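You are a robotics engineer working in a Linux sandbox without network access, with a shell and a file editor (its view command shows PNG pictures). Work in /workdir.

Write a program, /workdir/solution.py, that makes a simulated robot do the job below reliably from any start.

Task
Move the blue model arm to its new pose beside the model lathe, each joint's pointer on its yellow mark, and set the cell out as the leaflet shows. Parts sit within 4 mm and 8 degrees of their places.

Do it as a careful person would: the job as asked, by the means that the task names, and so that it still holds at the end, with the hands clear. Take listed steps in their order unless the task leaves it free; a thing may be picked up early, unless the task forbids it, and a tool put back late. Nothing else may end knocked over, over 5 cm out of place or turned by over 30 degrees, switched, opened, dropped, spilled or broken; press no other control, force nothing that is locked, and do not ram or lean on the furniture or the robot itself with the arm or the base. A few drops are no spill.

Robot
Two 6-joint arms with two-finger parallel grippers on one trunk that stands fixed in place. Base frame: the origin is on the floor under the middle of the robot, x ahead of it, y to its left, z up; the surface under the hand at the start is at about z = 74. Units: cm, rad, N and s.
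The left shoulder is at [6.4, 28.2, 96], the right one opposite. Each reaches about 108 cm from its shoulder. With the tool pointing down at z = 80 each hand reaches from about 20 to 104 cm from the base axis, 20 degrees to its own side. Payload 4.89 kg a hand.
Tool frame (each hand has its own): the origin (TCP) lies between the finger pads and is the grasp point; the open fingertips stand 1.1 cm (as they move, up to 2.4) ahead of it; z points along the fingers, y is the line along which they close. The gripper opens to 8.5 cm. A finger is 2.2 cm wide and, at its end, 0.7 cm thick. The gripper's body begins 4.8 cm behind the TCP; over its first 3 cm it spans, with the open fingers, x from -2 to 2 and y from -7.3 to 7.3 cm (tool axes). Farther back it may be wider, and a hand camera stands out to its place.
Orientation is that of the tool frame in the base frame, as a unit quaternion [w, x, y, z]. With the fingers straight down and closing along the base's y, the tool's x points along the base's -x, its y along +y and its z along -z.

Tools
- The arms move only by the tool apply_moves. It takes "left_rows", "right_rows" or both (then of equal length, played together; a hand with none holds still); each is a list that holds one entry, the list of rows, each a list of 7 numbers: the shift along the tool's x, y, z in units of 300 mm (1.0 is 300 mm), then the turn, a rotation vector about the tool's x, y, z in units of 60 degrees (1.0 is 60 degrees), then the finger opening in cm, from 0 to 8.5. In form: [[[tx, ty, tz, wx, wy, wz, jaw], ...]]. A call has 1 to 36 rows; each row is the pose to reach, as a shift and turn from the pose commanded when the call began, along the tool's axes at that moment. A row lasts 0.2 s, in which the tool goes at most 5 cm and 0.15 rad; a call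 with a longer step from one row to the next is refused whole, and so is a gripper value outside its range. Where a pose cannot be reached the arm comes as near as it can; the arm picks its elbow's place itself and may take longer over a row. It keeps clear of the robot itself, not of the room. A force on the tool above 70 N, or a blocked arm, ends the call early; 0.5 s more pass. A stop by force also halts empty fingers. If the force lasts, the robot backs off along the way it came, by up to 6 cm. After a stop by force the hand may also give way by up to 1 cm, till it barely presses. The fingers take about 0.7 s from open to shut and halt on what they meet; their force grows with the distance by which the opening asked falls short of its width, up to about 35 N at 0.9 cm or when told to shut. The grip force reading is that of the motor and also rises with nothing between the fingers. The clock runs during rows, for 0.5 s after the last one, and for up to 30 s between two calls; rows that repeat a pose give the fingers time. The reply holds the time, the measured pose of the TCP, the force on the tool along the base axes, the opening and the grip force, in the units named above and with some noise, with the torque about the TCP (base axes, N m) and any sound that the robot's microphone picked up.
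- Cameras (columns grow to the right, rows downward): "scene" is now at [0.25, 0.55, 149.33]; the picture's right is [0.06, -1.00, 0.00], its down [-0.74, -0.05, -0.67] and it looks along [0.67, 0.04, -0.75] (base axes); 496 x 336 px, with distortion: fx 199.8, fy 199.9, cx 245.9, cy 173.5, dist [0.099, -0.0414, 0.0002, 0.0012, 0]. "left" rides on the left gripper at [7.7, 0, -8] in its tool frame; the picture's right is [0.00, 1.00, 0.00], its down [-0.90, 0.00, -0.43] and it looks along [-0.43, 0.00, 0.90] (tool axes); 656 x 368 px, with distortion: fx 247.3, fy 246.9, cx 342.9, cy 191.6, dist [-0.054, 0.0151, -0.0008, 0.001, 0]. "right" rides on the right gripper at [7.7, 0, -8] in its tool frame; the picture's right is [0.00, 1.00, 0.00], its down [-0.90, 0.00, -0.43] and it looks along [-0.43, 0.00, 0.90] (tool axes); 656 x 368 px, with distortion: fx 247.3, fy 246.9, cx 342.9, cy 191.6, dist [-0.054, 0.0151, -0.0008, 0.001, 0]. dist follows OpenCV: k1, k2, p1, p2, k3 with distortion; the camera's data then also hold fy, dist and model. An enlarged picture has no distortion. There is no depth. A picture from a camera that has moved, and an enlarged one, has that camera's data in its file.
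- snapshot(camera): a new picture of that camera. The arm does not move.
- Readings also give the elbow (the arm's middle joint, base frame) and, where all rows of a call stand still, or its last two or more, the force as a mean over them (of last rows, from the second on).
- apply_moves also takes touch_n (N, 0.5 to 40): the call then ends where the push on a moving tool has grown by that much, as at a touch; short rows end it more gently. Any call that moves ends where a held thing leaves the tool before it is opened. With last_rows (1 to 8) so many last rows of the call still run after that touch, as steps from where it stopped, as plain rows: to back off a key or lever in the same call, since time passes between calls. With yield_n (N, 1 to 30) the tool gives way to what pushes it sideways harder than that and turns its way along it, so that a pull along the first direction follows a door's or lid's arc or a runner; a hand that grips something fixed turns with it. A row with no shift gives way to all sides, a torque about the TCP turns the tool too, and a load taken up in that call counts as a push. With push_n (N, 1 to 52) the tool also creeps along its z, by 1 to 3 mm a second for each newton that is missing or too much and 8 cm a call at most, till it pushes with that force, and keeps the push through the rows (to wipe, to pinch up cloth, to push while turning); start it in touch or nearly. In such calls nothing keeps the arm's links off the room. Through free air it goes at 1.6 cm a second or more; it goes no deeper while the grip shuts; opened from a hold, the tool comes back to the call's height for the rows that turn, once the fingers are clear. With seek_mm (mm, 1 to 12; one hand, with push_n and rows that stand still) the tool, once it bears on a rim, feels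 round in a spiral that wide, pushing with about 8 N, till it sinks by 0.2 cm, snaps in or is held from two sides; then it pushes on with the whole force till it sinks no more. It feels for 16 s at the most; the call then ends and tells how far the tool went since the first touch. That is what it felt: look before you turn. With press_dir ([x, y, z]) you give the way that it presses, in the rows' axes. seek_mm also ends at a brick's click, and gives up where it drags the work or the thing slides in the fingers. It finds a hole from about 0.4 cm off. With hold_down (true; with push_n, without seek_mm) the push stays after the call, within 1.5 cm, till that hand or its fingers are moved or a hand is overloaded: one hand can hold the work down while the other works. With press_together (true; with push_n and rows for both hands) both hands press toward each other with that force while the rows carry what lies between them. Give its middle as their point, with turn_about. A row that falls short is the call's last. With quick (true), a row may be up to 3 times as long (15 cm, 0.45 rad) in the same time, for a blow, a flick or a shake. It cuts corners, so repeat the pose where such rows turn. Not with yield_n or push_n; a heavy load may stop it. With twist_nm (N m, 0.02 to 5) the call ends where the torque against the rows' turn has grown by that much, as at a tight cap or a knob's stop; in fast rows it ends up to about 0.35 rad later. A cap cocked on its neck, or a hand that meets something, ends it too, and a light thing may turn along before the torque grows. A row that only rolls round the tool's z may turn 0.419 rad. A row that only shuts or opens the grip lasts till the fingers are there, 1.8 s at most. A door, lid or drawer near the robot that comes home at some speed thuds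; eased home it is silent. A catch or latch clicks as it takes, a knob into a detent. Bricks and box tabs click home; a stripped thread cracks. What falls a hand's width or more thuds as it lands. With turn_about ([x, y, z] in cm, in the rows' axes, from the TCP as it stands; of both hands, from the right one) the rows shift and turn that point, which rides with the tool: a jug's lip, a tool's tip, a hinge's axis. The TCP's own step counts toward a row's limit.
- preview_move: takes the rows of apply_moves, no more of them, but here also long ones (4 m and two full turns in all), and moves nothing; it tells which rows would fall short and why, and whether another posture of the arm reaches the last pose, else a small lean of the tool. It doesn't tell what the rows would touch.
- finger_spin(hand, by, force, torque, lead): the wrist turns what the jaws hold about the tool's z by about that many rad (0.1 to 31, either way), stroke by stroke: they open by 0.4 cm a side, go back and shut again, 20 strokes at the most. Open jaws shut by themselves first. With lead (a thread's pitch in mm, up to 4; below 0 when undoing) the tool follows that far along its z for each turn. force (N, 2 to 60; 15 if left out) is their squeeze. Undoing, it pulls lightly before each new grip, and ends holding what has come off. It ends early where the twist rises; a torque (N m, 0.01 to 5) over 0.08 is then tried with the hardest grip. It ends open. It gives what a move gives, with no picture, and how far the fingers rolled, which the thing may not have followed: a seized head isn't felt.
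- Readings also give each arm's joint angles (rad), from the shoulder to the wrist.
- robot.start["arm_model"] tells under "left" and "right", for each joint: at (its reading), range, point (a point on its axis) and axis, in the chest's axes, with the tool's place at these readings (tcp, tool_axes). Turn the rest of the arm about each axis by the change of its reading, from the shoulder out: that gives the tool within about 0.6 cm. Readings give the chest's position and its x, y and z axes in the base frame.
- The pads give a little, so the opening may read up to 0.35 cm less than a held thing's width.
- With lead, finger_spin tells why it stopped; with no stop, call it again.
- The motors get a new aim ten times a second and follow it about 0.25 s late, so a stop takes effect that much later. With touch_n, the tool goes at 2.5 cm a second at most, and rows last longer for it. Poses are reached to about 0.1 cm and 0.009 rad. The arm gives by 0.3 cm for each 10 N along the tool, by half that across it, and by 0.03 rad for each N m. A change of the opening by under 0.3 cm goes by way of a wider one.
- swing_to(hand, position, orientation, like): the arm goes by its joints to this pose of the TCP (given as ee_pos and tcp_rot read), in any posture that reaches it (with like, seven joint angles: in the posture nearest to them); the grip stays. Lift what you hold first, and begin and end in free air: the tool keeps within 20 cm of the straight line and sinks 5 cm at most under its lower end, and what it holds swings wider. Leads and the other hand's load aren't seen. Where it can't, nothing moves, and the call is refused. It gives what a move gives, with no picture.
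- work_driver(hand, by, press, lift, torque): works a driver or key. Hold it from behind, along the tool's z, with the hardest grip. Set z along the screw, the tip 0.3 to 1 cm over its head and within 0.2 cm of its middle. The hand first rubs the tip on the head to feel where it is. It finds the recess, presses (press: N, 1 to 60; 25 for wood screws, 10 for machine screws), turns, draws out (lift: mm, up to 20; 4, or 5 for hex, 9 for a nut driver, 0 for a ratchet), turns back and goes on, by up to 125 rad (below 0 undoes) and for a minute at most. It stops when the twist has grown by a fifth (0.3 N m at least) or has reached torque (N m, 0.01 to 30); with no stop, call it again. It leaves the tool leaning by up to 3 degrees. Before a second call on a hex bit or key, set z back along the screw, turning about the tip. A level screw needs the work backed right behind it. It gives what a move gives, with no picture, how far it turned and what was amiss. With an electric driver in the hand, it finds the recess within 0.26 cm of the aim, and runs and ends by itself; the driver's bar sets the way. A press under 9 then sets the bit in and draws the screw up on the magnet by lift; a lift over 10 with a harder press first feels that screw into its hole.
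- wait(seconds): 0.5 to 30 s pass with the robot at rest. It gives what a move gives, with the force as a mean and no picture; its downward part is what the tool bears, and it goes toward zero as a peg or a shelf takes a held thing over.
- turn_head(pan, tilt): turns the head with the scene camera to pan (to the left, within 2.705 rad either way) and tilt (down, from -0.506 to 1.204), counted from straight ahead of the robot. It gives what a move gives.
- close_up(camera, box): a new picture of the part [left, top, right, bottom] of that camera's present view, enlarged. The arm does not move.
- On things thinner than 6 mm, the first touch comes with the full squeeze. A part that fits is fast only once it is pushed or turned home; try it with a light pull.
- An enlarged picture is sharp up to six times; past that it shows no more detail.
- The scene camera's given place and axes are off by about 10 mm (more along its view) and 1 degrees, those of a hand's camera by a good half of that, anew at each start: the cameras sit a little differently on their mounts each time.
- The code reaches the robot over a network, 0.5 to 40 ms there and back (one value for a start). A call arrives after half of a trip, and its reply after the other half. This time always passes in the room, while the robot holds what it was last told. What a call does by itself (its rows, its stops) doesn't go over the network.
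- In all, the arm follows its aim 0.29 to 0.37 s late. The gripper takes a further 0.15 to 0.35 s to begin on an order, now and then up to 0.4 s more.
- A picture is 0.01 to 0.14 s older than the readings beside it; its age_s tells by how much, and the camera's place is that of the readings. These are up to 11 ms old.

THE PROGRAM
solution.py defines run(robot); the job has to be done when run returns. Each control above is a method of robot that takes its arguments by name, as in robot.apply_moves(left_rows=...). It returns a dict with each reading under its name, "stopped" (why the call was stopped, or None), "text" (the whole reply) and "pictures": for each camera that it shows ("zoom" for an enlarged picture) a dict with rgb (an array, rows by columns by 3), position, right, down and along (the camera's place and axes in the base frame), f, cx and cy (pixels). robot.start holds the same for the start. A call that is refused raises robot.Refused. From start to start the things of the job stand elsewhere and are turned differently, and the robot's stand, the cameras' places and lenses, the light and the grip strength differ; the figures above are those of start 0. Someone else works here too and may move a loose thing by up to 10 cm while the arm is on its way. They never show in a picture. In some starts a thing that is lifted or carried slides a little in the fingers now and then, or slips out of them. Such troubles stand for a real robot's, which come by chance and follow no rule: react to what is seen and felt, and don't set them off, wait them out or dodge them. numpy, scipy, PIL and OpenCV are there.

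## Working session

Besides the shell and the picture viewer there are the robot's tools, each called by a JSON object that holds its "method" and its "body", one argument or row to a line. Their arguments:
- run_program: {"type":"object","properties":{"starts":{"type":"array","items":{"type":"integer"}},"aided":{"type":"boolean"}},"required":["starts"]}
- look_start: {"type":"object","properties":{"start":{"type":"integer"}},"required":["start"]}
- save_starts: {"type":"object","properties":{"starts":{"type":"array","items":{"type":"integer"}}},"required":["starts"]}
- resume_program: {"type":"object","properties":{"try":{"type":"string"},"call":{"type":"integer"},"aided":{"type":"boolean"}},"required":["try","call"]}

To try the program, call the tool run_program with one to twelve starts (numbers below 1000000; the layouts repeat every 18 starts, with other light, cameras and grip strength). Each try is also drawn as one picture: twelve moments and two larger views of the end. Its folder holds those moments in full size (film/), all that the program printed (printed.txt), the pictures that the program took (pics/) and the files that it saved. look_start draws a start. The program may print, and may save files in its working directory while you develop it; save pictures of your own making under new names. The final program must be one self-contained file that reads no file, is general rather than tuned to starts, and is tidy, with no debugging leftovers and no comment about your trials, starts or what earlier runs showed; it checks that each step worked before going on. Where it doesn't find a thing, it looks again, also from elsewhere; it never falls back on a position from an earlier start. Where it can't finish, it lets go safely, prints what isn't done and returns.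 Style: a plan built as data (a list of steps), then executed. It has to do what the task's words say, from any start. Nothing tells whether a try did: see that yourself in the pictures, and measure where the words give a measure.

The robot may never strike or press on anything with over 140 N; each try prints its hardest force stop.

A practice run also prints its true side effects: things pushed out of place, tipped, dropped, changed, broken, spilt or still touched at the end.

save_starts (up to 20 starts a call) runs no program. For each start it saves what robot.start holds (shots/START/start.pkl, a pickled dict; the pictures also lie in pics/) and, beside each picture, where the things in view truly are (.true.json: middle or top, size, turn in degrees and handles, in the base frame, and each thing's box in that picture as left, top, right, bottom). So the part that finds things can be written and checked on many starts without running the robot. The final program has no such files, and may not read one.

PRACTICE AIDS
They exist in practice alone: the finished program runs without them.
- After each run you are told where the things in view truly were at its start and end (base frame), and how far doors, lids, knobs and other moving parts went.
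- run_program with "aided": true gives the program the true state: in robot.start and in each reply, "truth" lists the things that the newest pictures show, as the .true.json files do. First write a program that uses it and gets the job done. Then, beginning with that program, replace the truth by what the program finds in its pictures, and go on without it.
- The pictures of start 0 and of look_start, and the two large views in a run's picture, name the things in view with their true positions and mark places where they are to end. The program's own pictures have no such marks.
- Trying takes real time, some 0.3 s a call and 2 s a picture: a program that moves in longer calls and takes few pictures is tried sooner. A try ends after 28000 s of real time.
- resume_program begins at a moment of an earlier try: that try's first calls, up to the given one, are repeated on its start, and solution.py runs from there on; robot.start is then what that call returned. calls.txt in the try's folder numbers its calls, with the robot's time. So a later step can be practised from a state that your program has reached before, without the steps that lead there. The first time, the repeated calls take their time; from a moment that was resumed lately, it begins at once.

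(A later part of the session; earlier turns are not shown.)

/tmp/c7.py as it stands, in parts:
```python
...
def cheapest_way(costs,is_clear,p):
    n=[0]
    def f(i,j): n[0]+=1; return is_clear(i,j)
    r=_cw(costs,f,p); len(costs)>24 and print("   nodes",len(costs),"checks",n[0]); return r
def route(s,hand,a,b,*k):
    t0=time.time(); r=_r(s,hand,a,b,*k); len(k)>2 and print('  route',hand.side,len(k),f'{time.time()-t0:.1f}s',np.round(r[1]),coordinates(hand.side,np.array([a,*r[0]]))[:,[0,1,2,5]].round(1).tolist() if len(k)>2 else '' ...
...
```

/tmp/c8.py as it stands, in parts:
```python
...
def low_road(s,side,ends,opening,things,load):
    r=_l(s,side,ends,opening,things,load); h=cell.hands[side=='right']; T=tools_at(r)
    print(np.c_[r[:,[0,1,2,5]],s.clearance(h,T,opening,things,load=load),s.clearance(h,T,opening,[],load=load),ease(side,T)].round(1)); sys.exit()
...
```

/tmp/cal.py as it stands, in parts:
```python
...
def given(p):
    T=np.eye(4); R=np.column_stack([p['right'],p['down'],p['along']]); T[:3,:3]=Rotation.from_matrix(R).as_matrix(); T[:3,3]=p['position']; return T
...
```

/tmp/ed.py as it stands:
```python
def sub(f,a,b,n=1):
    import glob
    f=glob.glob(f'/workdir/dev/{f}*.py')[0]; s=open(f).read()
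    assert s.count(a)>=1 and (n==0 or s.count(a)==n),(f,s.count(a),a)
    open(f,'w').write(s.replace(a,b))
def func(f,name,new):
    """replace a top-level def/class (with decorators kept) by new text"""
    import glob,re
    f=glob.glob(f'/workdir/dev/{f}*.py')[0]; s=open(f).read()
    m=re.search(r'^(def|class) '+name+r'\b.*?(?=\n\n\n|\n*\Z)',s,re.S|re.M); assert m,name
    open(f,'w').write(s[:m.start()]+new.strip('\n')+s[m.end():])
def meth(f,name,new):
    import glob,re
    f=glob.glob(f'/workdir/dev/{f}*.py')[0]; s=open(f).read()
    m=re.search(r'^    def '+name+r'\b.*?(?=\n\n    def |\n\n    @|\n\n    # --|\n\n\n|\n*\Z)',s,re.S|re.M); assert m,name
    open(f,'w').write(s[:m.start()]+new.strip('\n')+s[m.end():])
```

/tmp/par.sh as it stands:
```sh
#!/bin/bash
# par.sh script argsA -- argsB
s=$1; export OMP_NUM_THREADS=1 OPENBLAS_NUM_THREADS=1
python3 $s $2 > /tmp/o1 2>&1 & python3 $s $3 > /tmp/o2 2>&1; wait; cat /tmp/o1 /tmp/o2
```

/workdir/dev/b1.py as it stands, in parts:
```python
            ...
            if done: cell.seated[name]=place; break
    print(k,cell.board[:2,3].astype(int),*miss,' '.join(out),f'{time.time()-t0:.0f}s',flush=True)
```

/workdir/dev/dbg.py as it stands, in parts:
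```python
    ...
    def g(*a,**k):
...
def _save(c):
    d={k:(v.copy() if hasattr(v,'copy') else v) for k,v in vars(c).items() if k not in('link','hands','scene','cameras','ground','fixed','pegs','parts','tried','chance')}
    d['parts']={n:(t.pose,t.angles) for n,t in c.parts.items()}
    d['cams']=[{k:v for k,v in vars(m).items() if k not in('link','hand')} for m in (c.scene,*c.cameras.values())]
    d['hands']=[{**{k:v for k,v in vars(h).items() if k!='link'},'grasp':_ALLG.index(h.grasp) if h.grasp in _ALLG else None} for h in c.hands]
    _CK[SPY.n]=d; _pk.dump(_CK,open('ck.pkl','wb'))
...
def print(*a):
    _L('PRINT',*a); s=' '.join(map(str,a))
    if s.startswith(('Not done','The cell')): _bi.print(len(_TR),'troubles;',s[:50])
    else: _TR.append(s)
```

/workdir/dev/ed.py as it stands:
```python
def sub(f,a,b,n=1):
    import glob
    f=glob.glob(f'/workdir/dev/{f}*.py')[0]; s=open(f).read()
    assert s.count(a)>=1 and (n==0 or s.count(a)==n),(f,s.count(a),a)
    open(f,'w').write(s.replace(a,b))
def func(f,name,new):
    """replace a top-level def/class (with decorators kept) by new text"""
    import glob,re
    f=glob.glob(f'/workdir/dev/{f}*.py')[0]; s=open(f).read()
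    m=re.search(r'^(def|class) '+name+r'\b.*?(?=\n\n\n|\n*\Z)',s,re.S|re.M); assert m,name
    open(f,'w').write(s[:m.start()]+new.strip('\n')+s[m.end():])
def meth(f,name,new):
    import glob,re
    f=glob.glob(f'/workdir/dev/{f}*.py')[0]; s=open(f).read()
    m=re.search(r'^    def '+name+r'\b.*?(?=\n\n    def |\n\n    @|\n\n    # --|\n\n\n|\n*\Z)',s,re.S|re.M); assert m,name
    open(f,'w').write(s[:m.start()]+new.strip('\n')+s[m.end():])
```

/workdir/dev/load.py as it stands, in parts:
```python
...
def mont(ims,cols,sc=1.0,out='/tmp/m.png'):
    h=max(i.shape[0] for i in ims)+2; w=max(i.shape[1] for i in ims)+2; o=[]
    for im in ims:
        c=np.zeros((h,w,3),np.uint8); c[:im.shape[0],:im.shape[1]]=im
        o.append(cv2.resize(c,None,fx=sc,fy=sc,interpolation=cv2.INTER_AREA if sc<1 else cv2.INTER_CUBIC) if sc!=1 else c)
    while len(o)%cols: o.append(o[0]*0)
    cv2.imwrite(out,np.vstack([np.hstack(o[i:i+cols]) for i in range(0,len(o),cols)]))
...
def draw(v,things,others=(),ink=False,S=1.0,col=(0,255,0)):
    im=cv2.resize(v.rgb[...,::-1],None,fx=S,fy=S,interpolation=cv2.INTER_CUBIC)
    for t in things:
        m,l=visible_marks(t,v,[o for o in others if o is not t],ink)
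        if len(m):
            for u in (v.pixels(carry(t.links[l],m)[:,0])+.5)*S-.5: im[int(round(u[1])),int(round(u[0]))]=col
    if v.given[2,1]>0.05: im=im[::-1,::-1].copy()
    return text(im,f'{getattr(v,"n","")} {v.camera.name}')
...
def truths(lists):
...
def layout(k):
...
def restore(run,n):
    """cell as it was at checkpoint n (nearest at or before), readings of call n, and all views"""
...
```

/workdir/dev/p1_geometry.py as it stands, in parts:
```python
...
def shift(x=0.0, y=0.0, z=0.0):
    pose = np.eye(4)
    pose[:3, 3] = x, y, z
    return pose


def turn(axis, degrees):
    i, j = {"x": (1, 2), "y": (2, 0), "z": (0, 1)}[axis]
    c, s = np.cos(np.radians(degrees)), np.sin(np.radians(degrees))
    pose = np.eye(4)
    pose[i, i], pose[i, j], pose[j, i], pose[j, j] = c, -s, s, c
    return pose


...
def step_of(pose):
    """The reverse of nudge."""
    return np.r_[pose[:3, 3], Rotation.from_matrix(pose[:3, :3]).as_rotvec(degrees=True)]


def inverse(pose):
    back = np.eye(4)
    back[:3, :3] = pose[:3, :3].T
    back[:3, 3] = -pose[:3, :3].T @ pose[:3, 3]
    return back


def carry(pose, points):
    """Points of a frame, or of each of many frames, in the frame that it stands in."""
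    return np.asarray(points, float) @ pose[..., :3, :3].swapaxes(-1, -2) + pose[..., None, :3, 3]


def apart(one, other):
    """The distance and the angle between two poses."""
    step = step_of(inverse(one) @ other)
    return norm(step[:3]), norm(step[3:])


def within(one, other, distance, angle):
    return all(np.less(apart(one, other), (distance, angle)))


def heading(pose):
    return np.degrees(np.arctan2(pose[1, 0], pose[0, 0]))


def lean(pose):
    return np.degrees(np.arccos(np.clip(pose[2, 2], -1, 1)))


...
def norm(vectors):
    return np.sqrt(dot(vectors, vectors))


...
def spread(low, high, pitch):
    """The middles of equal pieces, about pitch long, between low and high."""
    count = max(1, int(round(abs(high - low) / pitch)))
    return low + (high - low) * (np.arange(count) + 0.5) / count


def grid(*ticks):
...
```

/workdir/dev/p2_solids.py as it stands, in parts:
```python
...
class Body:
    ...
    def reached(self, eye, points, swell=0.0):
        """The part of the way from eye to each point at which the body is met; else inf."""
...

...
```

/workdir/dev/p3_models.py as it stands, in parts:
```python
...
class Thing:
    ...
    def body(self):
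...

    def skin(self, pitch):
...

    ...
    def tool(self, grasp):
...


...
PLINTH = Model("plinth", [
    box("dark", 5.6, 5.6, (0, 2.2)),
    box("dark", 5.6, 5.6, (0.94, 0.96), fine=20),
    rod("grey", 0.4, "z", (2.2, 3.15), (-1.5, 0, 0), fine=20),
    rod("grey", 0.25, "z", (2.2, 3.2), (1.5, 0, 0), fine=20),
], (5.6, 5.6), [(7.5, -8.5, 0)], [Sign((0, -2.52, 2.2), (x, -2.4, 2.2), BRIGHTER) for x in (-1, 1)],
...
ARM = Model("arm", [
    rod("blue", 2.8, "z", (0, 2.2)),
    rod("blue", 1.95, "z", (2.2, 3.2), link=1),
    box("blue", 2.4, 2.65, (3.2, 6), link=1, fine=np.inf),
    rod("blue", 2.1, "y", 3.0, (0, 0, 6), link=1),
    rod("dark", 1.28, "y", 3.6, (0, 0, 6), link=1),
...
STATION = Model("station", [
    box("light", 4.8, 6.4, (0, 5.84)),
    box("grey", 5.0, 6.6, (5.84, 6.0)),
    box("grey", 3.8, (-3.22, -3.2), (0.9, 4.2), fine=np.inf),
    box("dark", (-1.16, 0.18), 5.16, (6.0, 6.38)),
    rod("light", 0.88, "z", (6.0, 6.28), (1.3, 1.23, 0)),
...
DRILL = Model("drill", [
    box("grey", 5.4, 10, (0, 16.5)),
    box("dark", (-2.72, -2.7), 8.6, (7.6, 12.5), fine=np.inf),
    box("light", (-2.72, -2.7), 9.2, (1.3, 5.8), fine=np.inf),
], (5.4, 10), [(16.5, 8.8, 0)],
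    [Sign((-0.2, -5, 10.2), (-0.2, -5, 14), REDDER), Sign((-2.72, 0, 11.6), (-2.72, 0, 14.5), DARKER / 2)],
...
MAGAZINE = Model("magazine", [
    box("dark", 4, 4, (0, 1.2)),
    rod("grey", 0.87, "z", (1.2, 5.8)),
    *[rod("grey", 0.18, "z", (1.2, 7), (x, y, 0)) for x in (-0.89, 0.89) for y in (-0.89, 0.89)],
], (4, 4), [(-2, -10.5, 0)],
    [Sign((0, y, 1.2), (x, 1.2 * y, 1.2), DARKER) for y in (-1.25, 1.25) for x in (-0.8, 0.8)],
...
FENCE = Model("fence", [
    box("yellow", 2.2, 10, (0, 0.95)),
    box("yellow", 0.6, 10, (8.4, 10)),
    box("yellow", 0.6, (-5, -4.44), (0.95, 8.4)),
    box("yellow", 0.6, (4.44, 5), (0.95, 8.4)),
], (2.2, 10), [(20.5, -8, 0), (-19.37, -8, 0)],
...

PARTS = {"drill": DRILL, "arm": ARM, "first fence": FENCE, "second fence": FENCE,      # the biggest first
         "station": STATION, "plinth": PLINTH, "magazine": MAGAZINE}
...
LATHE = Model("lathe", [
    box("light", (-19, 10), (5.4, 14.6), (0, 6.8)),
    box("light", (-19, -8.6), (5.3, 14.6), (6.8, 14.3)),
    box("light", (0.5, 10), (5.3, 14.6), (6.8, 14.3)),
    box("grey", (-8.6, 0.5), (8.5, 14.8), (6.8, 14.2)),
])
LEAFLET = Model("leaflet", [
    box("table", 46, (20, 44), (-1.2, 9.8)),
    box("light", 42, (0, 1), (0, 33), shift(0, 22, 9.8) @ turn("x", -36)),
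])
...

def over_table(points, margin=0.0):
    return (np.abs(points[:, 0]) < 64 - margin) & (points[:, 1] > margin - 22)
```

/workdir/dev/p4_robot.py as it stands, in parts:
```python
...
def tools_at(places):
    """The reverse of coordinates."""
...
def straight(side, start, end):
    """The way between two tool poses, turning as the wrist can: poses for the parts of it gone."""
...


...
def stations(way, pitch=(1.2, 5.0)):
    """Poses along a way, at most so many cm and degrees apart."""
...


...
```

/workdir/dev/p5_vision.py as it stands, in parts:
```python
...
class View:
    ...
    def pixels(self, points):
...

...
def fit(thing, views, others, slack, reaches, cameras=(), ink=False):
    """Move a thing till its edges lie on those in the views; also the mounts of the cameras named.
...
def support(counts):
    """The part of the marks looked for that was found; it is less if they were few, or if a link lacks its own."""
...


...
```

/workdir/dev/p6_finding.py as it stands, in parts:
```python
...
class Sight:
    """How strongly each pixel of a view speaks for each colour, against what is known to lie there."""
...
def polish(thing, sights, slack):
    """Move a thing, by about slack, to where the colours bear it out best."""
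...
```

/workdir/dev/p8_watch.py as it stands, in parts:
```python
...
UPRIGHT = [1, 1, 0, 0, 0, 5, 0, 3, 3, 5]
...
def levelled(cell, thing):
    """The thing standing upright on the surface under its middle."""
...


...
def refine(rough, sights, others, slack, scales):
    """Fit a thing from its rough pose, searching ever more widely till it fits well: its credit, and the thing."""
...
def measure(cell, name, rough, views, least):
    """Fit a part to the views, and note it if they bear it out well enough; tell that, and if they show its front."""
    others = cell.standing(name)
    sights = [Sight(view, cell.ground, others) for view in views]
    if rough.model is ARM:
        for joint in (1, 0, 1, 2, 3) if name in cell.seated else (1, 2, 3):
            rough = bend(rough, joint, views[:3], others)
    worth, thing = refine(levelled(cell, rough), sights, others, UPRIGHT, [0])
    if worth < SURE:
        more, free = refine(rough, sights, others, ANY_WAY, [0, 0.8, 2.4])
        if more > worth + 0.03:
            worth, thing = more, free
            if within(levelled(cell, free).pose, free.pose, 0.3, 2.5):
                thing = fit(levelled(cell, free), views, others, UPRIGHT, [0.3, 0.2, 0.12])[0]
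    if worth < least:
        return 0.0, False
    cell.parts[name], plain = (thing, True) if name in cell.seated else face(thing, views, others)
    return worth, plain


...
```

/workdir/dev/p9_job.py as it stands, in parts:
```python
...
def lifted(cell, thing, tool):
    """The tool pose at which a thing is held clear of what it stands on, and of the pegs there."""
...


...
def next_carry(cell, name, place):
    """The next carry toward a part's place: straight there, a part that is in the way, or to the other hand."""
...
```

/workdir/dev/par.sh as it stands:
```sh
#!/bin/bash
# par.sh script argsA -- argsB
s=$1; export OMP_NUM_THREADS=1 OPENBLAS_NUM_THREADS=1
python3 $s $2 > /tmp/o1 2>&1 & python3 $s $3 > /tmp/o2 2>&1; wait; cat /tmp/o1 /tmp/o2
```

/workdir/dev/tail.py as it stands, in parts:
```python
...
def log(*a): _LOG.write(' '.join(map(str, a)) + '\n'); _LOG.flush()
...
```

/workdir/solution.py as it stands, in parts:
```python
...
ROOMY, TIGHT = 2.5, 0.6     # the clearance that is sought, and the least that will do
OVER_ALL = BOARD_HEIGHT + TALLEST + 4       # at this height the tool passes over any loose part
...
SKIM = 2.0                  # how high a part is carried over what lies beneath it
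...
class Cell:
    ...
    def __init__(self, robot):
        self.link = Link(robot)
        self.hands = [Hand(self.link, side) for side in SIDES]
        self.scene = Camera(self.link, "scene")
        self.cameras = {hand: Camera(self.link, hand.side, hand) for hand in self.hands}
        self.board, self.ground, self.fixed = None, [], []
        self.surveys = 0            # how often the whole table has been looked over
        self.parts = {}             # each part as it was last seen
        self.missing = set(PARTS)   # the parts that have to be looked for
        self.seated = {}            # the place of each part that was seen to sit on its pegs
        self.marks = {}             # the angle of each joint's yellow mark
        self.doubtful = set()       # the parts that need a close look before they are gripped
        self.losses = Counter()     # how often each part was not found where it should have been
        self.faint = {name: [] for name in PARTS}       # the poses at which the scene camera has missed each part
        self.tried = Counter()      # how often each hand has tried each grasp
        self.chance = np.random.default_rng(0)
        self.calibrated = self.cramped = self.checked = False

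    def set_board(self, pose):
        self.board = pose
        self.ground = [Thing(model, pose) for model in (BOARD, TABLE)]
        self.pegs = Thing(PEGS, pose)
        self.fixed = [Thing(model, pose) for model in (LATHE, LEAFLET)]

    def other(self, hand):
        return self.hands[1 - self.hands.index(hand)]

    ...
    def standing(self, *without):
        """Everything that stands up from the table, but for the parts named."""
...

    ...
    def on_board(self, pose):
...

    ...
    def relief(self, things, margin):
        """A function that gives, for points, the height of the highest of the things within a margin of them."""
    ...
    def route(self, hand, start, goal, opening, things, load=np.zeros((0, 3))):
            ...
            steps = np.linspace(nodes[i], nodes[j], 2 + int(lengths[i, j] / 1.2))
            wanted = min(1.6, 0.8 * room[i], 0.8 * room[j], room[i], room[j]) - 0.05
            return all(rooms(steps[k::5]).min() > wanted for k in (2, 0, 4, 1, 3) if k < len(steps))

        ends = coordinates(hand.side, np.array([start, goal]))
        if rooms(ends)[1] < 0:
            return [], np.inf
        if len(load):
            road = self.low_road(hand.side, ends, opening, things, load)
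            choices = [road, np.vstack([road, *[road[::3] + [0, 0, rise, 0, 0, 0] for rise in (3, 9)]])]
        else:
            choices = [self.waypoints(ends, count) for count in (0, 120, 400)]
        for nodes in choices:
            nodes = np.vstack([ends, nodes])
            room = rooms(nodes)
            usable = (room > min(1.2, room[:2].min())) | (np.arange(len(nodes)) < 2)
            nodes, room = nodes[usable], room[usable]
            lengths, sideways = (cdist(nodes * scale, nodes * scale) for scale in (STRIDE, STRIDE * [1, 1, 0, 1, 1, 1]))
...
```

```bash
cd /workdir; cat > /tmp/v2.py <<'E'
exec(open('/workdir/dev/load.py').read())
c,views=restore('022_start64',410)
vs=[views[k] for k in sorted(views) if k<=410][-3:]
t=c.parts['second fence']; print(c.on_board(t.pose)[:3,3],lean(t.pose), step_of(inverse(levelled(c,t).pose)@t.pose))
T=[u for u in truths([v.truth for v in vs]) if u.model is FENCE]; u=min(T,key=lambda u:apart(u.pose,t.pose)[0]); print(c.on_board(u.pose)[:3,3],heading(c.on_board(u.pose)),lean(u.pose))
print([x for x in vs[0].truth if 'fence' in x['name']])
others=c.standing('second fence'); S=[Sight(v,c.ground,others) for v in vs]
for x in (t,u,levelled(c,t)):
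    w,f=refine(x,S,others,UPRIGHT,[0,1]); print(w, f and c.on_board(f.pose)[:3,3])
ims=[]
for v in vs+[views[416],views[419],views[422]]:
    im=draw(v,[t],S=2); p=v.pixels(t.body.middle[None])[0]*2
    if v.given[2,1]>0.05: p=2*v.size-p
    x,y=np.clip(p.astype(int)-[200,180],0,[2*v.size[0]-400,2*v.size[1]-360]); ims.append(im[y:y+360,x:x+400] if v in vs else cv2.resize(im,None,fx=.4,fy=.4)[:,60:460])
mont(ims,3,1)
E
python3 /tmp/v2.py
```

```text
[-24.274  -0.903  -1.316] 4.857585465592436 [ 0.     0.    -0.116  4.857 -0.082  0.003]
[-24.215  -0.774  -1.2  ] -4.996575297442027 0.0
[{'name': 'model fence', 'centre': [68.2, 34.2, 79.0], 'size': [2.2, 10.0, 10.0], 'yaw': -95.0, 'tilt': 0, 'foot_top_z': [74.0, 84.0]}, {'name': 'model fence', 'centre': [61.0, -10.5, 80.2], 'size': [2.2, 10.0, 10.0], 'yaw': -90.0, 'tilt': 0, 'foot_top_z': [75.2, 85.2]}]
0.6353276353276354 [-24.273  -0.914  -1.315]
0.7768924302788844 [-24.223  -0.806  -1.2  ]
0.7782204515272244 [-24.224  -0.806  -1.2  ]
```

View /tmp/m.png

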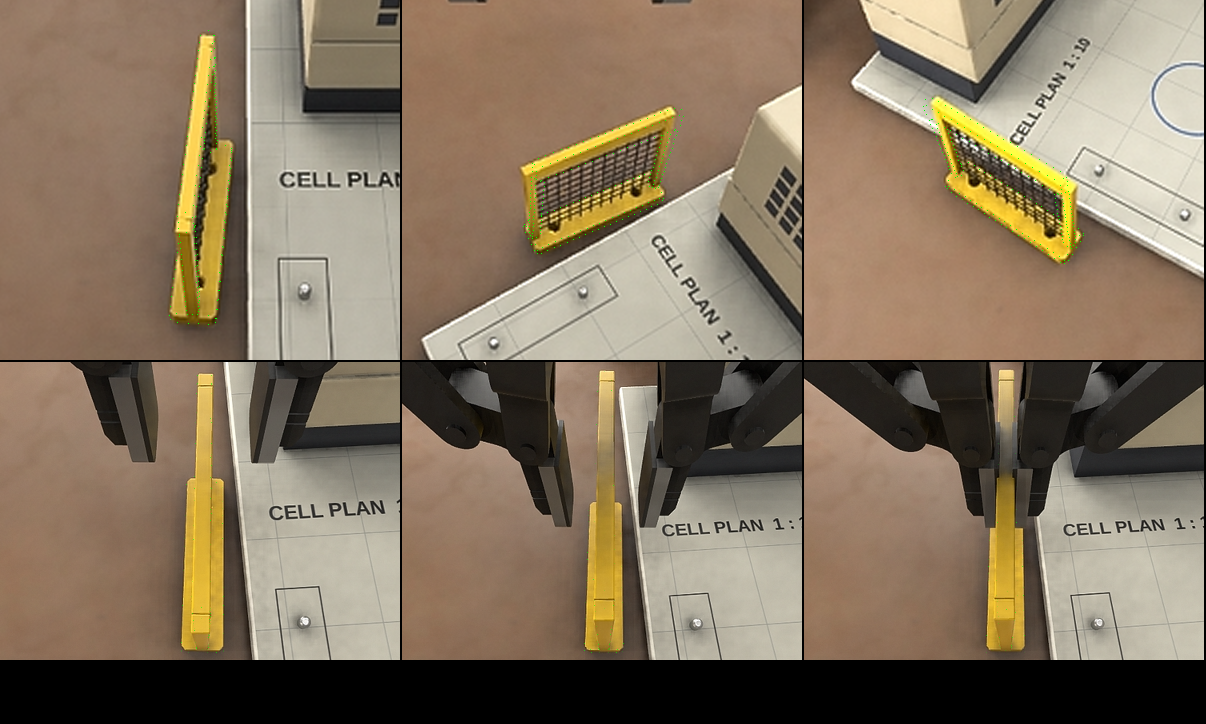

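```bash
cd /workdir; cat > /tmp/v3.py <<'E'
exec(open('/workdir/dev/load.py').read())
c,views=restore('022_start64',430)
vs=[views[k] for k in sorted(views) if 428<k<=430]; print([(v.n,v.camera.name) for v in vs])
h=c.hands[0]
t=Thing(FENCE,c.board@shift(-19.37,-8.24,3.15)@turn('z',179.9))
t=replace(t,pivot=inverse(t.pose)@h.pose)
others=c.standing('second fence'); S=[Sight(v,c.ground,others) for v in vs]
slack=[0.4, 0.05, 0.6, 0.4, 5, 0.6]
for scale in (0,0.01,1,2.5):
    t0=time.time()
    x=polish(t,S,scale*np.array(slack)) if scale else t
    x,cn=fit(x,vs,others,slack,[0.5,.3,.2,.12] if scale else [.2,.12]); print(scale,support(cn),cn.sum(1).ravel(),step_of(inverse(t.pose)@x.pose),round(time.time()-t0,1))
mont([draw(v,[x]) for v in vs],2,.8)
E
python3 /tmp/v3.py
```

```text
[(429, 'left'), (430, 'scene')]
0 0.7767584097859327 [129. 106. 198. 148.] [ 0.016  0.008  0.022  1.248  0.017 -0.128] 0.0
0.01 0.7833333333333333 [103.  82. 197. 153.] [ 0.019  0.016  0.023 -1.762  0.034 -0.042] 0.3
1 0.797979797979798 [101.  79. 196. 158.] [ 0.026 -0.033  0.039 -2.664  0.045 -0.223] 0.3
2.5 0.8125 [ 96.  86. 192. 148.] [ 0.015 -0.285 -0.059 -4.406  0.11  -0.086] 0.3
```

View /tmp/m.png

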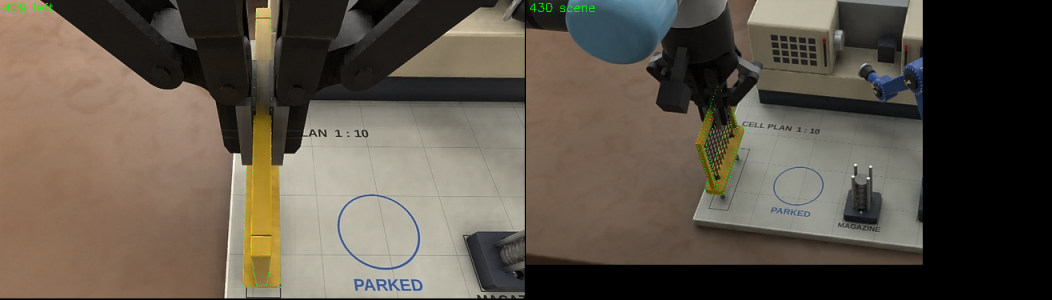

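```bash
cd /workdir; python3 - <<'E'
import re,glob,collections,numpy as np
R=collections.defaultdict(list); M=collections.Counter()
for f in sorted(glob.glob('/workdir/runs/02*/log.txt')):
    L=open(f).read().split('\n')
    for i,l in enumerate(L):
        if '> perform' in l: name=re.search(r'\[(?:first |second )?(\w+)',l)[1]
        if '< set_down' in l:
            v=np.array(re.search(r'\[(.*)\]',l)[1].split(),float); seek='seek_mm' in L[i-1]
            touch=L[i-1-seek]; z=float(re.search(r'miss \[([^\]]*)\]',touch)[1].split()[2])
            R[name].append((seek,v[2],z,f[14:-8]+':'+l.split()[0]))
            if seek: M[re.sub(r'[-\d.]+','#',L[i-1].split('hand):')[-1])[:130]]+=1
for k,v in R.items():
    print(k,len(v),'seeks',sum(x[0] for x in v),'z end',np.percentile([x[1] for x in v],[0,50,90,100]).round(2),[x[3] for x in v if x[1]>.2])
for k,v in M.items(): print(v,k)
E
```

```text
plinth 28 seeks 3 z end [-0.1  -0.06 -0.01  0.01] []
arm 34 seeks 4 z end [-0.29  0.01  0.08  1.41] ['020_start2:294', '020_start2:330']
station 26 seeks 1 z end [-0.05  0.    0.02  0.05] []
drill 29 seeks 0 z end [-0.08 -0.03 -0.01  0.06] []
magazine 22 seeks 0 z end [-0.06  0.02  0.05  0.07] []
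fence 44 seeks 2 z end [-0.13  0.02  0.09  0.29] ['022_start64:433']
5  it sank and bears again, or is held from two sides; the commanded pose is now the measured one
1  # t # c  #        send right # {'push_n': #, 'seek_mm': #} True miss [ #  # #] # F [#  #  #] gap #  heard: click, click
1  # t # c  #        send right # {'push_n': #, 'seek_mm': #} True miss [ # # #] # F [# # #] gap # 
1  # t # c  #        send left # {'push_n': #, 'seek_mm': #} True miss [ #  # #] # F [# #  #] gap # 
1  # t # c  #        send left # {'push_n': #, 'seek_mm': #} True miss [ # #  #] # F [# # #] gap # 
1  # t # c   #        send left # {'push_n': #, 'seek_mm': #} True miss [#  # #] # F [#  # # ] gap # 
```

```bash
cd /workdir; cat > /tmp/e3.py <<'E'
exec(open('/workdir/dev/ed.py').read())
sub('p8','''        if more > worth + 0.03:
            worth, thing = more, free
            if within(levelled(cell, free).pose, free.pose, 0.3, 2.5):
                thing = fit(levelled(cell, free), views, others, UPRIGHT, [0.3, 0.2, 0.12])[0]
''','''        if more > worth + 0.03:
            worth, thing = refine(levelled(cell, free), sights, others, UPRIGHT, [0, 0.5])
            if more > worth + 0.03 and not (worth and within(thing.pose, free.pose, 0.3, 2.5)):
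                worth, thing = more, free
''')
E
python3 /tmp/e3.py; sed -n '/^def measure/,/^def detect/p' dev/p8*; cat > /tmp/b2.py <<'E'
exec(open('/workdir/dev/load.py').read())
tot=Counter(); bad=Counter(); hi=Counter()
def stats(cell,job):
    thing=cell.parts[job.name]; end=replace(thing,pose=job.goal); g=job.grasp; others=cell.standing(job.name)
    start,goal=(lifted(cell,one,one.tool(g)) for one in (thing,end)); load=inverse(thing.tool(g))@thing.pose
    cs,_=cell.route(job.hand,start,goal,g.width,others,carry(inverse(thing.tool(g)),thing.skin(1.5)))
    P=np.array([p@load for a,b in zip([start,*cs],cs) for p in stations(straight(job.hand.side,a,b),(0.5,3))[1:]])
    foot=grid(spread(-.5,.5,.1)*thing.model.foot[0],spread(-.5,.5,.1)*thing.model.foot[1],[0])
    pts=carry(P,foot); G=cell.relief([*cell.ground,cell.pegs],0)(pts); far=norm((P-job.goal)[:,:2,3])>1
    b=(np.ptp(G,axis=1)>.3)&far; f=pts[...,2].min(1)-G.min(1)
    k=job.name[-5:]+('R' if k2 else ''); tot[k]+=len(P); bad[k]+=int(b.sum()); hi[k]+=int((f>3.6).sum())
    return f'{k}:{len(P)}/{b.sum()}/{f.max():.1f}'
for k in map(int,sys.argv[1:]):
    cell=layout(k); out=[]; t0=time.time()
    for model,i in [(PLINTH,0),(ARM,0),(None,0),(STATION,0),(DRILL,0),(MAGAZINE,0),(FENCE,0),(FENCE,1)]:
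        if model is None:
            if 'arm' in cell.parts: cell.parts['arm']=replace(cell.parts['arm'],angles=np.array([135,30,15,-45.]))
            continue
        place=model.places[i]; k2=model is FENCE and i==0
        for n in range(4):
            job=None
            for name in sorted([n for n in cell.parts if PARTS[n] is model and n not in cell.seated],key=lambda n:apart(cell.parts[n].pose,cell.board@shift(*place))[0]):
                job=next_carry(cell,name,place)
                if job: break
            if not job: out.append(model.name[:3]+' FAIL'); break
            out.append(stats(cell,job))
            cell.parts[job.name]=replace(cell.parts[job.name],pose=job.goal); b=cell.on_board(job.goal)[:3,3]; done=norm(b-place)<.1 and job.name==name
            if done: cell.seated[name]=place; break
    print(k,' '.join(out),f'{time.time()-t0:.0f}s',flush=True)
print({k:(tot[k],bad[k],hi[k]) for k in tot})
E
timeout 560 /tmp/par.sh /tmp/b2.py "0 1 2 3 4" "5 7 8 10 13"
```

```text
def measure(cell, name, rough, views, least):
    """Fit a part to the views, and note it if they bear it out well enough; tell that, and if they show its front."""
    others = cell.standing(name)
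    sights = [Sight(view, cell.ground, others) for view in views]
    if rough.model is ARM:
        for joint in (1, 0, 1, 2, 3) if name in cell.seated else (1, 2, 3):
            rough = bend(rough, joint, views[:3], others)
    worth, thing = refine(levelled(cell, rough), sights, others, UPRIGHT, [0])
    if worth < SURE:
        more, free = refine(rough, sights, others, ANY_WAY, [0, 0.8, 2.4])
        if more > worth + 0.03:
            worth, thing = refine(levelled(cell, free), sights, others, UPRIGHT, [0, 0.5])
            if more > worth + 0.03 and not (worth and within(thing.pose, free.pose, 0.3, 2.5)):
                worth, thing = more, free
    if worth < least:
        return 0.0, False
    cell.parts[name], plain = (thing, True) if name in cell.seated else face(thing, views, others)
    return worth, plain


def detect(cell, name, views, tiles):
0 linth:57/28/3.4 arm:42/13/5.3 ation:71/22/3.3 drill:56/40/4.2 azine:85/19/3.2 fenceR:121/102/4.3 fence:47/7/4.1 24s
1 linth:52/38/3.1 arm:38/11/5.3 ation:44/18/3.8 drill:52/23/4.0 azine:61/16/3.1 fenceR:151/104/4.3 fence:33/8/4.0 44s
2 linth:58/46/3.4 arm:61/4/5.3 ation:50/22/3.8 drill:44/21/4.0 azine:105/16/3.1 fenceR:133/115/4.4 fence:45/5/4.1 37s
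3 linth:44/22/4.2 arm:96/26/5.3 ation:52/18/3.9 drill:36/19/4.0 azine:97/12/3.6 fenceR:113/102/3.8 fence:53/10/4.1 55s
4 linth:47/27/4.0 arm:41/22/5.3 ation:57/21/3.9 drill:34/19/3.9 azine:88/27/3.4 fenceR:117/104/4.4 fence:45/16/3.8 34s
{'linth': (258, 161, 11), 'arm': (278, 76, 109), 'ation': (274, 101, 22), 'drill': (222, 122, 44), 'azine': (436, 90, 0), 'fenceR': (635, 527, 161), 'fence': (223, 46, 45)}
5 linth:49/20/3.7 arm:51/0/2.0 arm:41/4/5.3 ation:69/19/3.5 drill:39/23/3.9 azine:65/21/3.1 fenceR:132/105/4.3 fence:49/8/4.0 36s
7 linth:57/37/3.3 arm:88/55/5.3 ation:59/17/3.9 drill:31/0/2.0 drill:31/24/3.9 azine:118/17/3.1 fenceR:119/103/4.3 fence:59/10/4.1 49s
8 linth:61/22/3.7 arm:101/74/6.3 ation:30/19/3.5 drill:33/23/3.9 azine:82/23/3.4 fenceR:119/108/4.4 fence:49/6/4.1 55s
10 linth:66/19/3.5 arm:71/4/5.3 ation:56/41/3.6 drill:47/16/4.0 azine:66/25/3.4 fenceR:121/108/4.3 fence:42/12/3.9 33s
13 linth:53/25/3.5 arm:52/6/5.3 ation:42/30/3.6 drill:65/29/4.1 azine:58/20/3.1 fenceR:155/105/4.3 fence:41/7/4.1 37s
{'linth': (286, 123, 3), 'arm': (404, 143, 155), 'ation': (256, 126, 11), 'drill': (246, 115, 36), 'azine': (389, 106, 0), 'fenceR': (646, 529, 131), 'fence': (240, 43, 46)}
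```

```bash
cd /workdir; grep -n 'fall' dev/p*.py; sed -n '/    def relief/,/    def route/p' dev/p7*
```

```text
dev/p7_cell.py:126:    def fall(self, tools, load, middle):
dev/p7_cell.py:127:        """How far a load would fall from each of these tool poses."""
dev/p7_cell.py:143:        fall = self.fall(tools_at(places), hull, load.mean(0))
dev/p7_cell.py:144:        fall[ease(side, tools_at(places)) < 8] = 100
dev/p7_cell.py:147:        costs = norm(steps) + norm(steps[:, [0, 1, 5]]) * fall[pairs].mean(1) + 1e-6
dev/p7_cell.py:159:        An empty hand keeps over the loose parts, which may have been moved; a load is kept low, for it may fall.
dev/p7_cell.py:183:            risk = self.fall(tools_at(nodes), load, load.mean(0)) if len(load) else 3 * (nodes[:, 2] < OVER_ALL - 0.1)
    def relief(self, things, margin):
        """A function that gives, for points, the height of the highest of the things within a margin of them."""
        corner, size, pitch, eye = np.array([20, -85]), np.array([200, 340]), 0.5, np.array([65, 0, 1e5])
        floor = grid(*[start + pitch * np.arange(count) for start, count in zip(corner, size)], [0])
        parts = np.min([thing.body.reached(eye, floor) for thing in things], 0).clip(max=1)
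        disc = cv2.getStructuringElement(cv2.MORPH_ELLIPSE, (1 + 2 * round(margin / pitch),) * 2)
        heights = cv2.dilate(np.float32(eye[2] * (1 - parts)).reshape(size), disc)

        def height(points):
            cells = ((points[..., :2] - corner) / pitch + 0.5).astype(int).clip(0, size - 1)
            return heights[cells[..., 0], cells[..., 1]]
        return height

    def fall(self, tools, load, middle):
        """How far a load would fall from each of these tool poses."""
        middles = carry(self.on_board(tools), [middle])[:, 0]
        ground = np.where(over_board(middles), 0, np.where(over_table(middles, 4), -1.2, -BOARD_HEIGHT))
        return (carry(self.on_board(tools), load)[..., 2].min(1) - ground).clip(min=0)

    def low_road(self, side, ends, opening, things, load):
        """Tool coordinates along the way between two ends on which a load, held level, need be lifted least."""
        low, high = ends.min(0) - [24, 12, 0, 0, 0, 90], ends.max(0) + [12, 12, 0, 0, 0, 90]
        places = grid(np.arange(low[0], high[0], 2), np.arange(low[1], high[1], 2), [0], *ends[1, 3:5, None],
                      np.arange(low[5], high[5], 15))
        places = np.vstack([[[x, y, 0, *ends[1, 3:5], yaw] for x, y, *_, yaw in ends], places])
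        tools = tools_at(places)
        hull = underside(tools[0], np.vstack([load, skin_of_balls(gripper_balls(opening))]))
        points = carry(tools, hull)
        floor = np.maximum(self.relief([*self.ground, self.pegs], 1.5)(points) + SKIM, self.relief(things, 2.5)(points) + 2)
        places[:, 2] = (floor - points[..., 2]).max(1)
        fall = self.fall(tools_at(places), hull, load.mean(0))
        fall[ease(side, tools_at(places)) < 8] = 100
        pairs = KDTree(places * STRIDE * [1, 1, 0, 1, 1, 1]).query_pairs(3.5, output_type="ndarray")
        steps = (places[pairs[:, 0]] - places[pairs[:, 1]]) * STRIDE
        costs = norm(steps) + norm(steps[:, [0, 1, 5]]) * fall[pairs].mean(1) + 1e-6
        after = dijkstra(csr_matrix((costs, pairs.T), (len(places),) * 2), False, 1, True)[1]
        way = [0]
        while way[-1] != 1:
            way.append(after[way[-1]])
        road, higher = places[way], places[way]
        higher[:, 2] = cv2.dilate(road[:, 2:3], np.ones((5, 1)))[:, 0]
        return np.unique(np.vstack([road, higher]), axis=0)

    def route(self, hand, start, goal, opening, things, load=np.zeros((0, 3))):
```

```bash
cd /workdir; cat > /tmp/e4.py <<'E'
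exec(open('/workdir/dev/ed.py').read())
meth('p7','relief','''
    def relief(self, things, margin, pick=cv2.dilate):
        """A function that gives, for points, the greatest (or else the least) height of the things round them."""
        corner, size, pitch, eye = np.array([20, -85]), np.array([200, 340]), 0.5, np.array([65, 0, 1e5])
        floor = grid(*[start + pitch * np.arange(count) for start, count in zip(corner, size)], [0])
        parts = np.min([thing.body.reached(eye, floor) for thing in things], 0).clip(max=1)
        disc = cv2.getStructuringElement(cv2.MORPH_ELLIPSE, (1 + 2 * round(margin / pitch),) * 2)
        heights = pick(np.float32(eye[2] * (1 - parts)).reshape(size), disc)

        def height(points):
            cells = ((points[..., :2] - corner) / pitch + 0.5).astype(int).clip(0, size - 1)
            return heights[cells[..., 0], cells[..., 1]]
        return height
''')
meth('p7','fall','''
    def fall(self, tools, load):
        """How far a load would fall from each tool pose; it counts for more where the ground is not level.

        The load stands upright at the second of the poses.
        """
        heights = carry(tools[1], load)[:, 2]
        foot = carry(tools, load[heights < heights.min() + 0.3])
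        lowest, highest = self.lowest(foot).min(1), self.highest(foot).max(1)
        return (foot[..., 2].min(1) - lowest).clip(0, 20) + 4 * (highest - lowest > 0.3)
''')
sub('p7','''        self.fixed = [Thing(model, pose) for model in (LATHE, LEAFLET)]
''','''        self.fixed = [Thing(model, pose) for model in (LATHE, LEAFLET)]
        self.lowest = self.relief(self.ground, 0.5, cv2.erode)
        self.highest = self.relief([*self.ground, self.pegs], 0.5)
''')
sub('p7','''        self.board, self.ground, self.fixed = None, [], []
''','''        self.board = self.pegs = self.lowest = self.highest = None
        self.ground, self.fixed = [], []
''')
sub('p7','''        floor = np.maximum(self.relief([*self.ground, self.pegs], 1.5)(points) + SKIM, self.relief(things, 2.5)(points) + 2)
''','''        floor = SKIM + np.maximum(self.relief([*self.ground, self.pegs], 1.0)(points), self.relief(things, 2.5)(points))
''')
sub('p7','self.fall(tools_at(places), hull, load.mean(0))','self.fall(tools_at(places), load)')
sub('p7','self.fall(tools_at(nodes), load, load.mean(0)) if','self.fall(tools_at(nodes), load) if')
sub('p3','''def over_table(points, margin=0.0):
    return (np.abs(points[:, 0]) < 64 - margin) & (points[:, 1] > margin - 22)''','''def over_table(points):
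    return (np.abs(points[:, 0]) < 64) & (points[:, 1] > -22)''')
sub('dbg',"'ground','fixed','pegs','parts'","'ground','fixed','pegs','lowest','highest','parts'")
E
python3 /tmp/e4.py; sed -n '/def skin/,/^$/p' dev/p2*;  timeout 570 /tmp/par.sh /tmp/b2.py "0 1 2 3 4" "5 7 8 10 13"
```

```text
    def skin(self, pitch):
        """Points all over the surface."""
        points = grid(*[np.linspace(-h, h, int(np.ceil(2 * h / pitch)) + 1) for h in self.half])
        points = points[(np.abs(points) >= self.half - 1e-9).any(1)]
        if self.round:
            flat = points[:, :2]
            flat *= (np.abs(flat).max(1) / np.maximum(norm(flat), 1e-9))[:, None]
        return carry(self.pose, points)

0 linth:61/29/3.4 arm:42/14/5.3 ation:71/22/3.3 drill:71/17/3.7 azine:87/15/3.1 fenceR:151/80/4.0 fence:49/7/3.6 36s
1 linth:63/47/3.3 arm:38/11/5.3 ation:44/18/3.8 drill:72/14/3.5 azine:61/20/3.1 fenceR:186/89/4.1 fence:35/6/3.6 69s
2 linth:58/23/3.2 arm:67/5/5.3 ation:64/16/3.3 drill:65/13/3.4 azine:106/16/3.1 fenceR:171/69/4.1 fence:46/4/3.4 33s
3 linth:61/18/3.7 arm:101/23/5.3 ation:52/17/3.4 drill:57/13/3.4 azine:83/13/3.5 fenceR:146/80/4.1 fence:57/4/3.4 34s
4 linth:59/28/3.7 arm:45/22/5.3 ation:63/18/3.1 drill:34/19/3.9 azine:91/24/3.1 fenceR:145/66/4.1 fence:52/6/3.5 31s
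{'linth': (302, 145, 3), 'arm': (293, 75, 118), 'ation': (294, 91, 5), 'drill': (299, 76, 6), 'azine': (428, 88, 0), 'fenceR': (799, 384, 20), 'fence': (239, 27, 0)}
5 linth:49/22/3.7 arm:49/0/2.0 arm:41/5/5.3 ation:69/19/3.5 drill:39/23/3.9 azine:65/20/3.2 fenceR:169/84/4.1 fence:52/6/3.5 61s
7 linth:60/32/3.5 arm:91/22/5.3 ation:64/17/4.2 drill:31/0/2.0 drill:31/24/3.9 azine:123/21/3.1 fenceR:154/65/4.1 fence:62/6/3.5 42s
8 linth:69/21/3.3 arm:107/47/8.8 ation:30/19/3.5 drill:33/23/3.9 azine:87/15/3.1 fenceR:145/65/4.1 fence:52/7/3.6 47s
10 linth:66/20/3.4 arm:76/7/5.3 ation:65/40/4.1 drill:47/16/4.0 azine:76/14/3.5 fenceR:152/79/4.1 fence:46/6/3.5 30s
13 linth:54/23/3.4 arm:58/5/5.3 ation:42/30/3.6 drill:85/17/3.6 azine:59/22/3.4 fenceR:182/76/4.1 fence:43/6/3.6 39s
{'linth': (298, 118, 2), 'arm': (422, 86, 159), 'ation': (270, 125, 22), 'drill': (266, 103, 24), 'azine': (410, 92, 0), 'fenceR': (802, 369, 20), 'fence': (255, 31, 0)}
```

```bash
cd /workdir; cat > /tmp/b3.py <<'E'
exec(open('/workdir/dev/load.py').read())
ims=[]
for k in (0,2):
    cell=layout(k)
    for n in ('plinth','arm','station','drill','magazine'):
        p=PARTS[n].places[0]; cell.parts[n]=replace(cell.parts[n],pose=cell.board@shift(*p)); cell.seated[n]=p
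    cell.parts['arm']=replace(cell.parts['arm'],angles=np.array([135,30,15,-45.]))
    name=min(('first fence','second fence'),key=lambda n:apart(cell.parts[n].pose,cell.board@shift(20.5,-8,0))[0])
    job=next_carry(cell,name,(20.5,-8,0))
    thing=cell.parts[job.name]; end=replace(thing,pose=job.goal); g=job.grasp; others=cell.standing(job.name)
    start,goal=(lifted(cell,one,one.tool(g)) for one in (thing,end)); load=inverse(thing.tool(g))@thing.pose
    cs,_=cell.route(job.hand,start,goal,g.width,others,carry(inverse(thing.tool(g)),thing.skin(1.5)))
    P=np.array([p@load for a,b in zip([start,*cs],cs) for p in stations(straight(job.hand.side,a,b),(2,10))[1:]])
    S=10; xs=np.arange(-45,35,1/S); ys=np.arange(18,-26,-1/S)
    G=cell.relief([*cell.ground,cell.pegs,*others],0)(carry(cell.board,grid(ys,xs,[0])[:,[1,0,2]])).reshape(len(ys),len(xs))
    im=cv2.cvtColor(np.uint8(np.clip((G-71)*35,0,255)),cv2.COLOR_GRAY2BGR)
    for p in P:
        q=carry(cell.on_board(p),[[-1.1,-5,0],[1.1,-5,0],[1.1,5,0],[-1.1,5,0]])
        cv2.polylines(im,[np.int32(np.c_[(q[:,0]+45)*S,(18-q[:,1])*S])],True,(0,0,255))
    ims.append(im); print(job.hand.side,FENCE.grasps.index(g),len(cs))
mont(ims,2,.8)
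E
python3 /tmp/b3.py
```

```text
left 3 4
left 4 4
```

View /tmp/m.png

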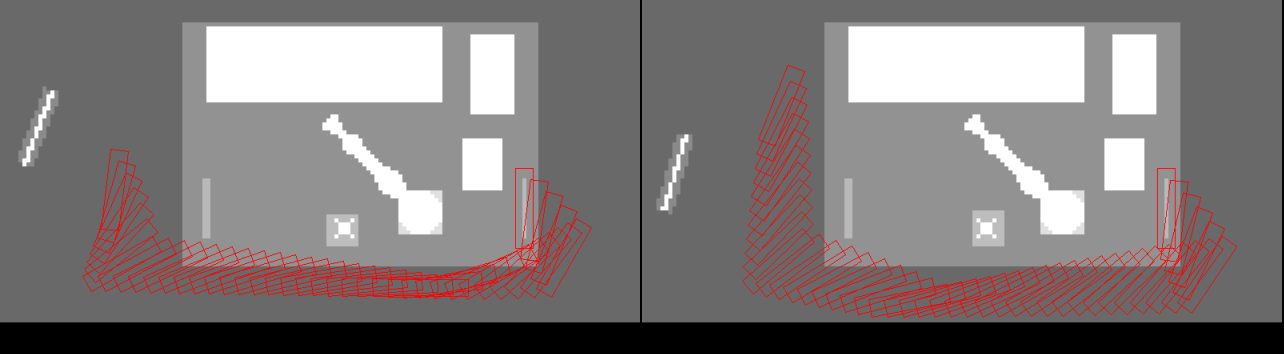

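```bash
cd /workdir; cat > /tmp/e5.py <<'E'
exec(open('/workdir/dev/ed.py').read())
meth('p7','fall','''
    def fall(self, places, foot):
        """How far a load with this foot would fall from each of these places; uneven ground counts for more."""
        foot = carry(tools_at(places), foot)
        lowest, highest = self.lowest(foot).min(1), self.highest(foot).max(1)
        return (foot[..., 2].min(1) - lowest).clip(0, 20) + 4 * (highest - lowest > 0.3)
''')
sub('p7','def low_road(self, side, ends, opening, things, load):','def low_road(self, side, ends, opening, things, load, foot):')
sub('p7','self.fall(tools_at(places), load)','self.fall(places, foot)')
sub('p7','''            road = self.low_road(hand.side, ends, opening, things, load)
''','''            heights = carry(goal, load)[:, 2]
            foot = load[heights < heights.min() + 0.3]
            road = self.low_road(hand.side, ends, opening, things, load, foot)
''')
sub('p7','''            risk = self.fall(tools_at(nodes), load) if len(load) else 3 * (nodes[:, 2] < OVER_ALL - 0.1)
            risk = risk + (ROOMY - room) / 2
            way, cost = cheapest_way(8 + lengths + sideways * (risk + risk[:, None]) / 2, is_clear, 900)
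''','''            risk = (ROOMY - room) / 2 + (0 if len(load) else 3 * (nodes[:, 2] < OVER_ALL - 0.1))
            risk = (risk + risk[:, None]) / 2
            for part in (0.1, 0.3, 0.5) if len(load) else ():
                falls = self.fall(((1 - part) * nodes[:, None] + part * nodes).reshape(-1, 6), foot).reshape(risk.shape)
                risk += (falls + falls.T) / (10 if part == 0.5 else 5)
            way, cost = cheapest_way(8 + lengths + sideways * risk, is_clear, 900)
''')
sub('p7','''            for part in (0.1, 0.3, 0.5) if len(load) else ():
                falls = self.fall(((1 - part) * nodes[:, None] + part * nodes).reshape(-1, 6), foot).reshape(risk.shape)
                risk += (falls + falls.T) / (10 if part == 0.5 else 5)
''','''            for part in spread(0, 0.5, 1 / 6) if len(load) else ():
                falls = self.fall(((1 - part) * nodes[:, None] + part * nodes).reshape(-1, 6), foot).reshape(risk.shape)
                risk += (falls + falls.T) / 6
''')
E
python3 /tmp/e5.py; python3 /tmp/b3.py; timeout 500 /tmp/par.sh /tmp/b2.py "0 1 2 3 4" "5 7 8 10 13"
```

```text
left 3 4
left 4 5
0 linth:55/26/3.5 arm:45/3/5.3 ation:70/20/3.5 drill:71/17/3.7 azine:87/15/3.1 fenceR:160/11/4.1 fence:47/7/4.1 22s
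1 linth:52/38/3.1 arm:40/5/5.3 ation:44/18/3.8 drill:72/14/3.5 azine:61/19/3.2 fenceR:204/7/3.8 fence:33/8/4.0 46s
2 linth:60/22/3.6 arm:61/4/5.3 ation:50/22/3.8 drill:65/13/3.4 azine:105/16/3.1 fenceR:177/12/4.0 fence:45/5/4.1 32s
3 linth:61/18/3.7 arm:101/20/5.3 ation:52/17/3.5 drill:57/13/3.4 azine:83/13/3.5 fenceR:158/4/4.0 fence:57/4/3.4 28s
4 linth:84/19/3.6 arm:56/6/5.3 ation:63/17/4.2 drill:34/19/3.9 azine:91/20/3.4 fenceR:143/21/3.6 fence:52/6/3.5 28s
{'linth': (312, 123, 1), 'arm': (303, 38, 99), 'ation': (279, 94, 20), 'drill': (299, 76, 6), 'azine': (427, 83, 0), 'fenceR': (842, 55, 13), 'fence': (234, 30, 28)}
5 linth:49/20/3.7 arm:49/0/2.0 arm:42/3/5.3 ation:69/19/3.5 drill:60/14/3.5 azine:65/21/3.1 fenceR:186/10/3.9 fence:52/6/3.5 31s
7 linth:59/34/3.4 arm:91/22/5.3 ation:59/17/3.9 drill:31/0/2.0 drill:31/24/3.9 azine:119/18/3.1 fenceR:151/21/3.6 fence:62/6/3.5 47s
8 linth:70/20/3.3 arm:102/17/7.7 ation:30/19/3.5 drill:33/23/3.9 azine:87/15/3.1 fenceR:143/21/3.6 fence:49/6/4.1 31s
10 linth:66/19/3.5 arm:70/4/5.3 ation:75/17/3.3 drill:47/16/4.0 azine:88/12/3.4 fenceR:189/4/4.0 fence:46/6/3.5 26s
13 linth:53/25/3.5 arm:58/5/5.3 ation:68/17/4.2 drill:85/17/3.6 azine:58/20/3.1 fenceR:190/11/4.1 fence:42/5/3.7 44s
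{'linth': (297, 118, 2), 'arm': (412, 51, 149), 'ation': (301, 89, 16), 'drill': (287, 94, 18), 'azine': (417, 86, 0), 'fenceR': (859, 67, 11), 'fence': (251, 29, 11)}
```

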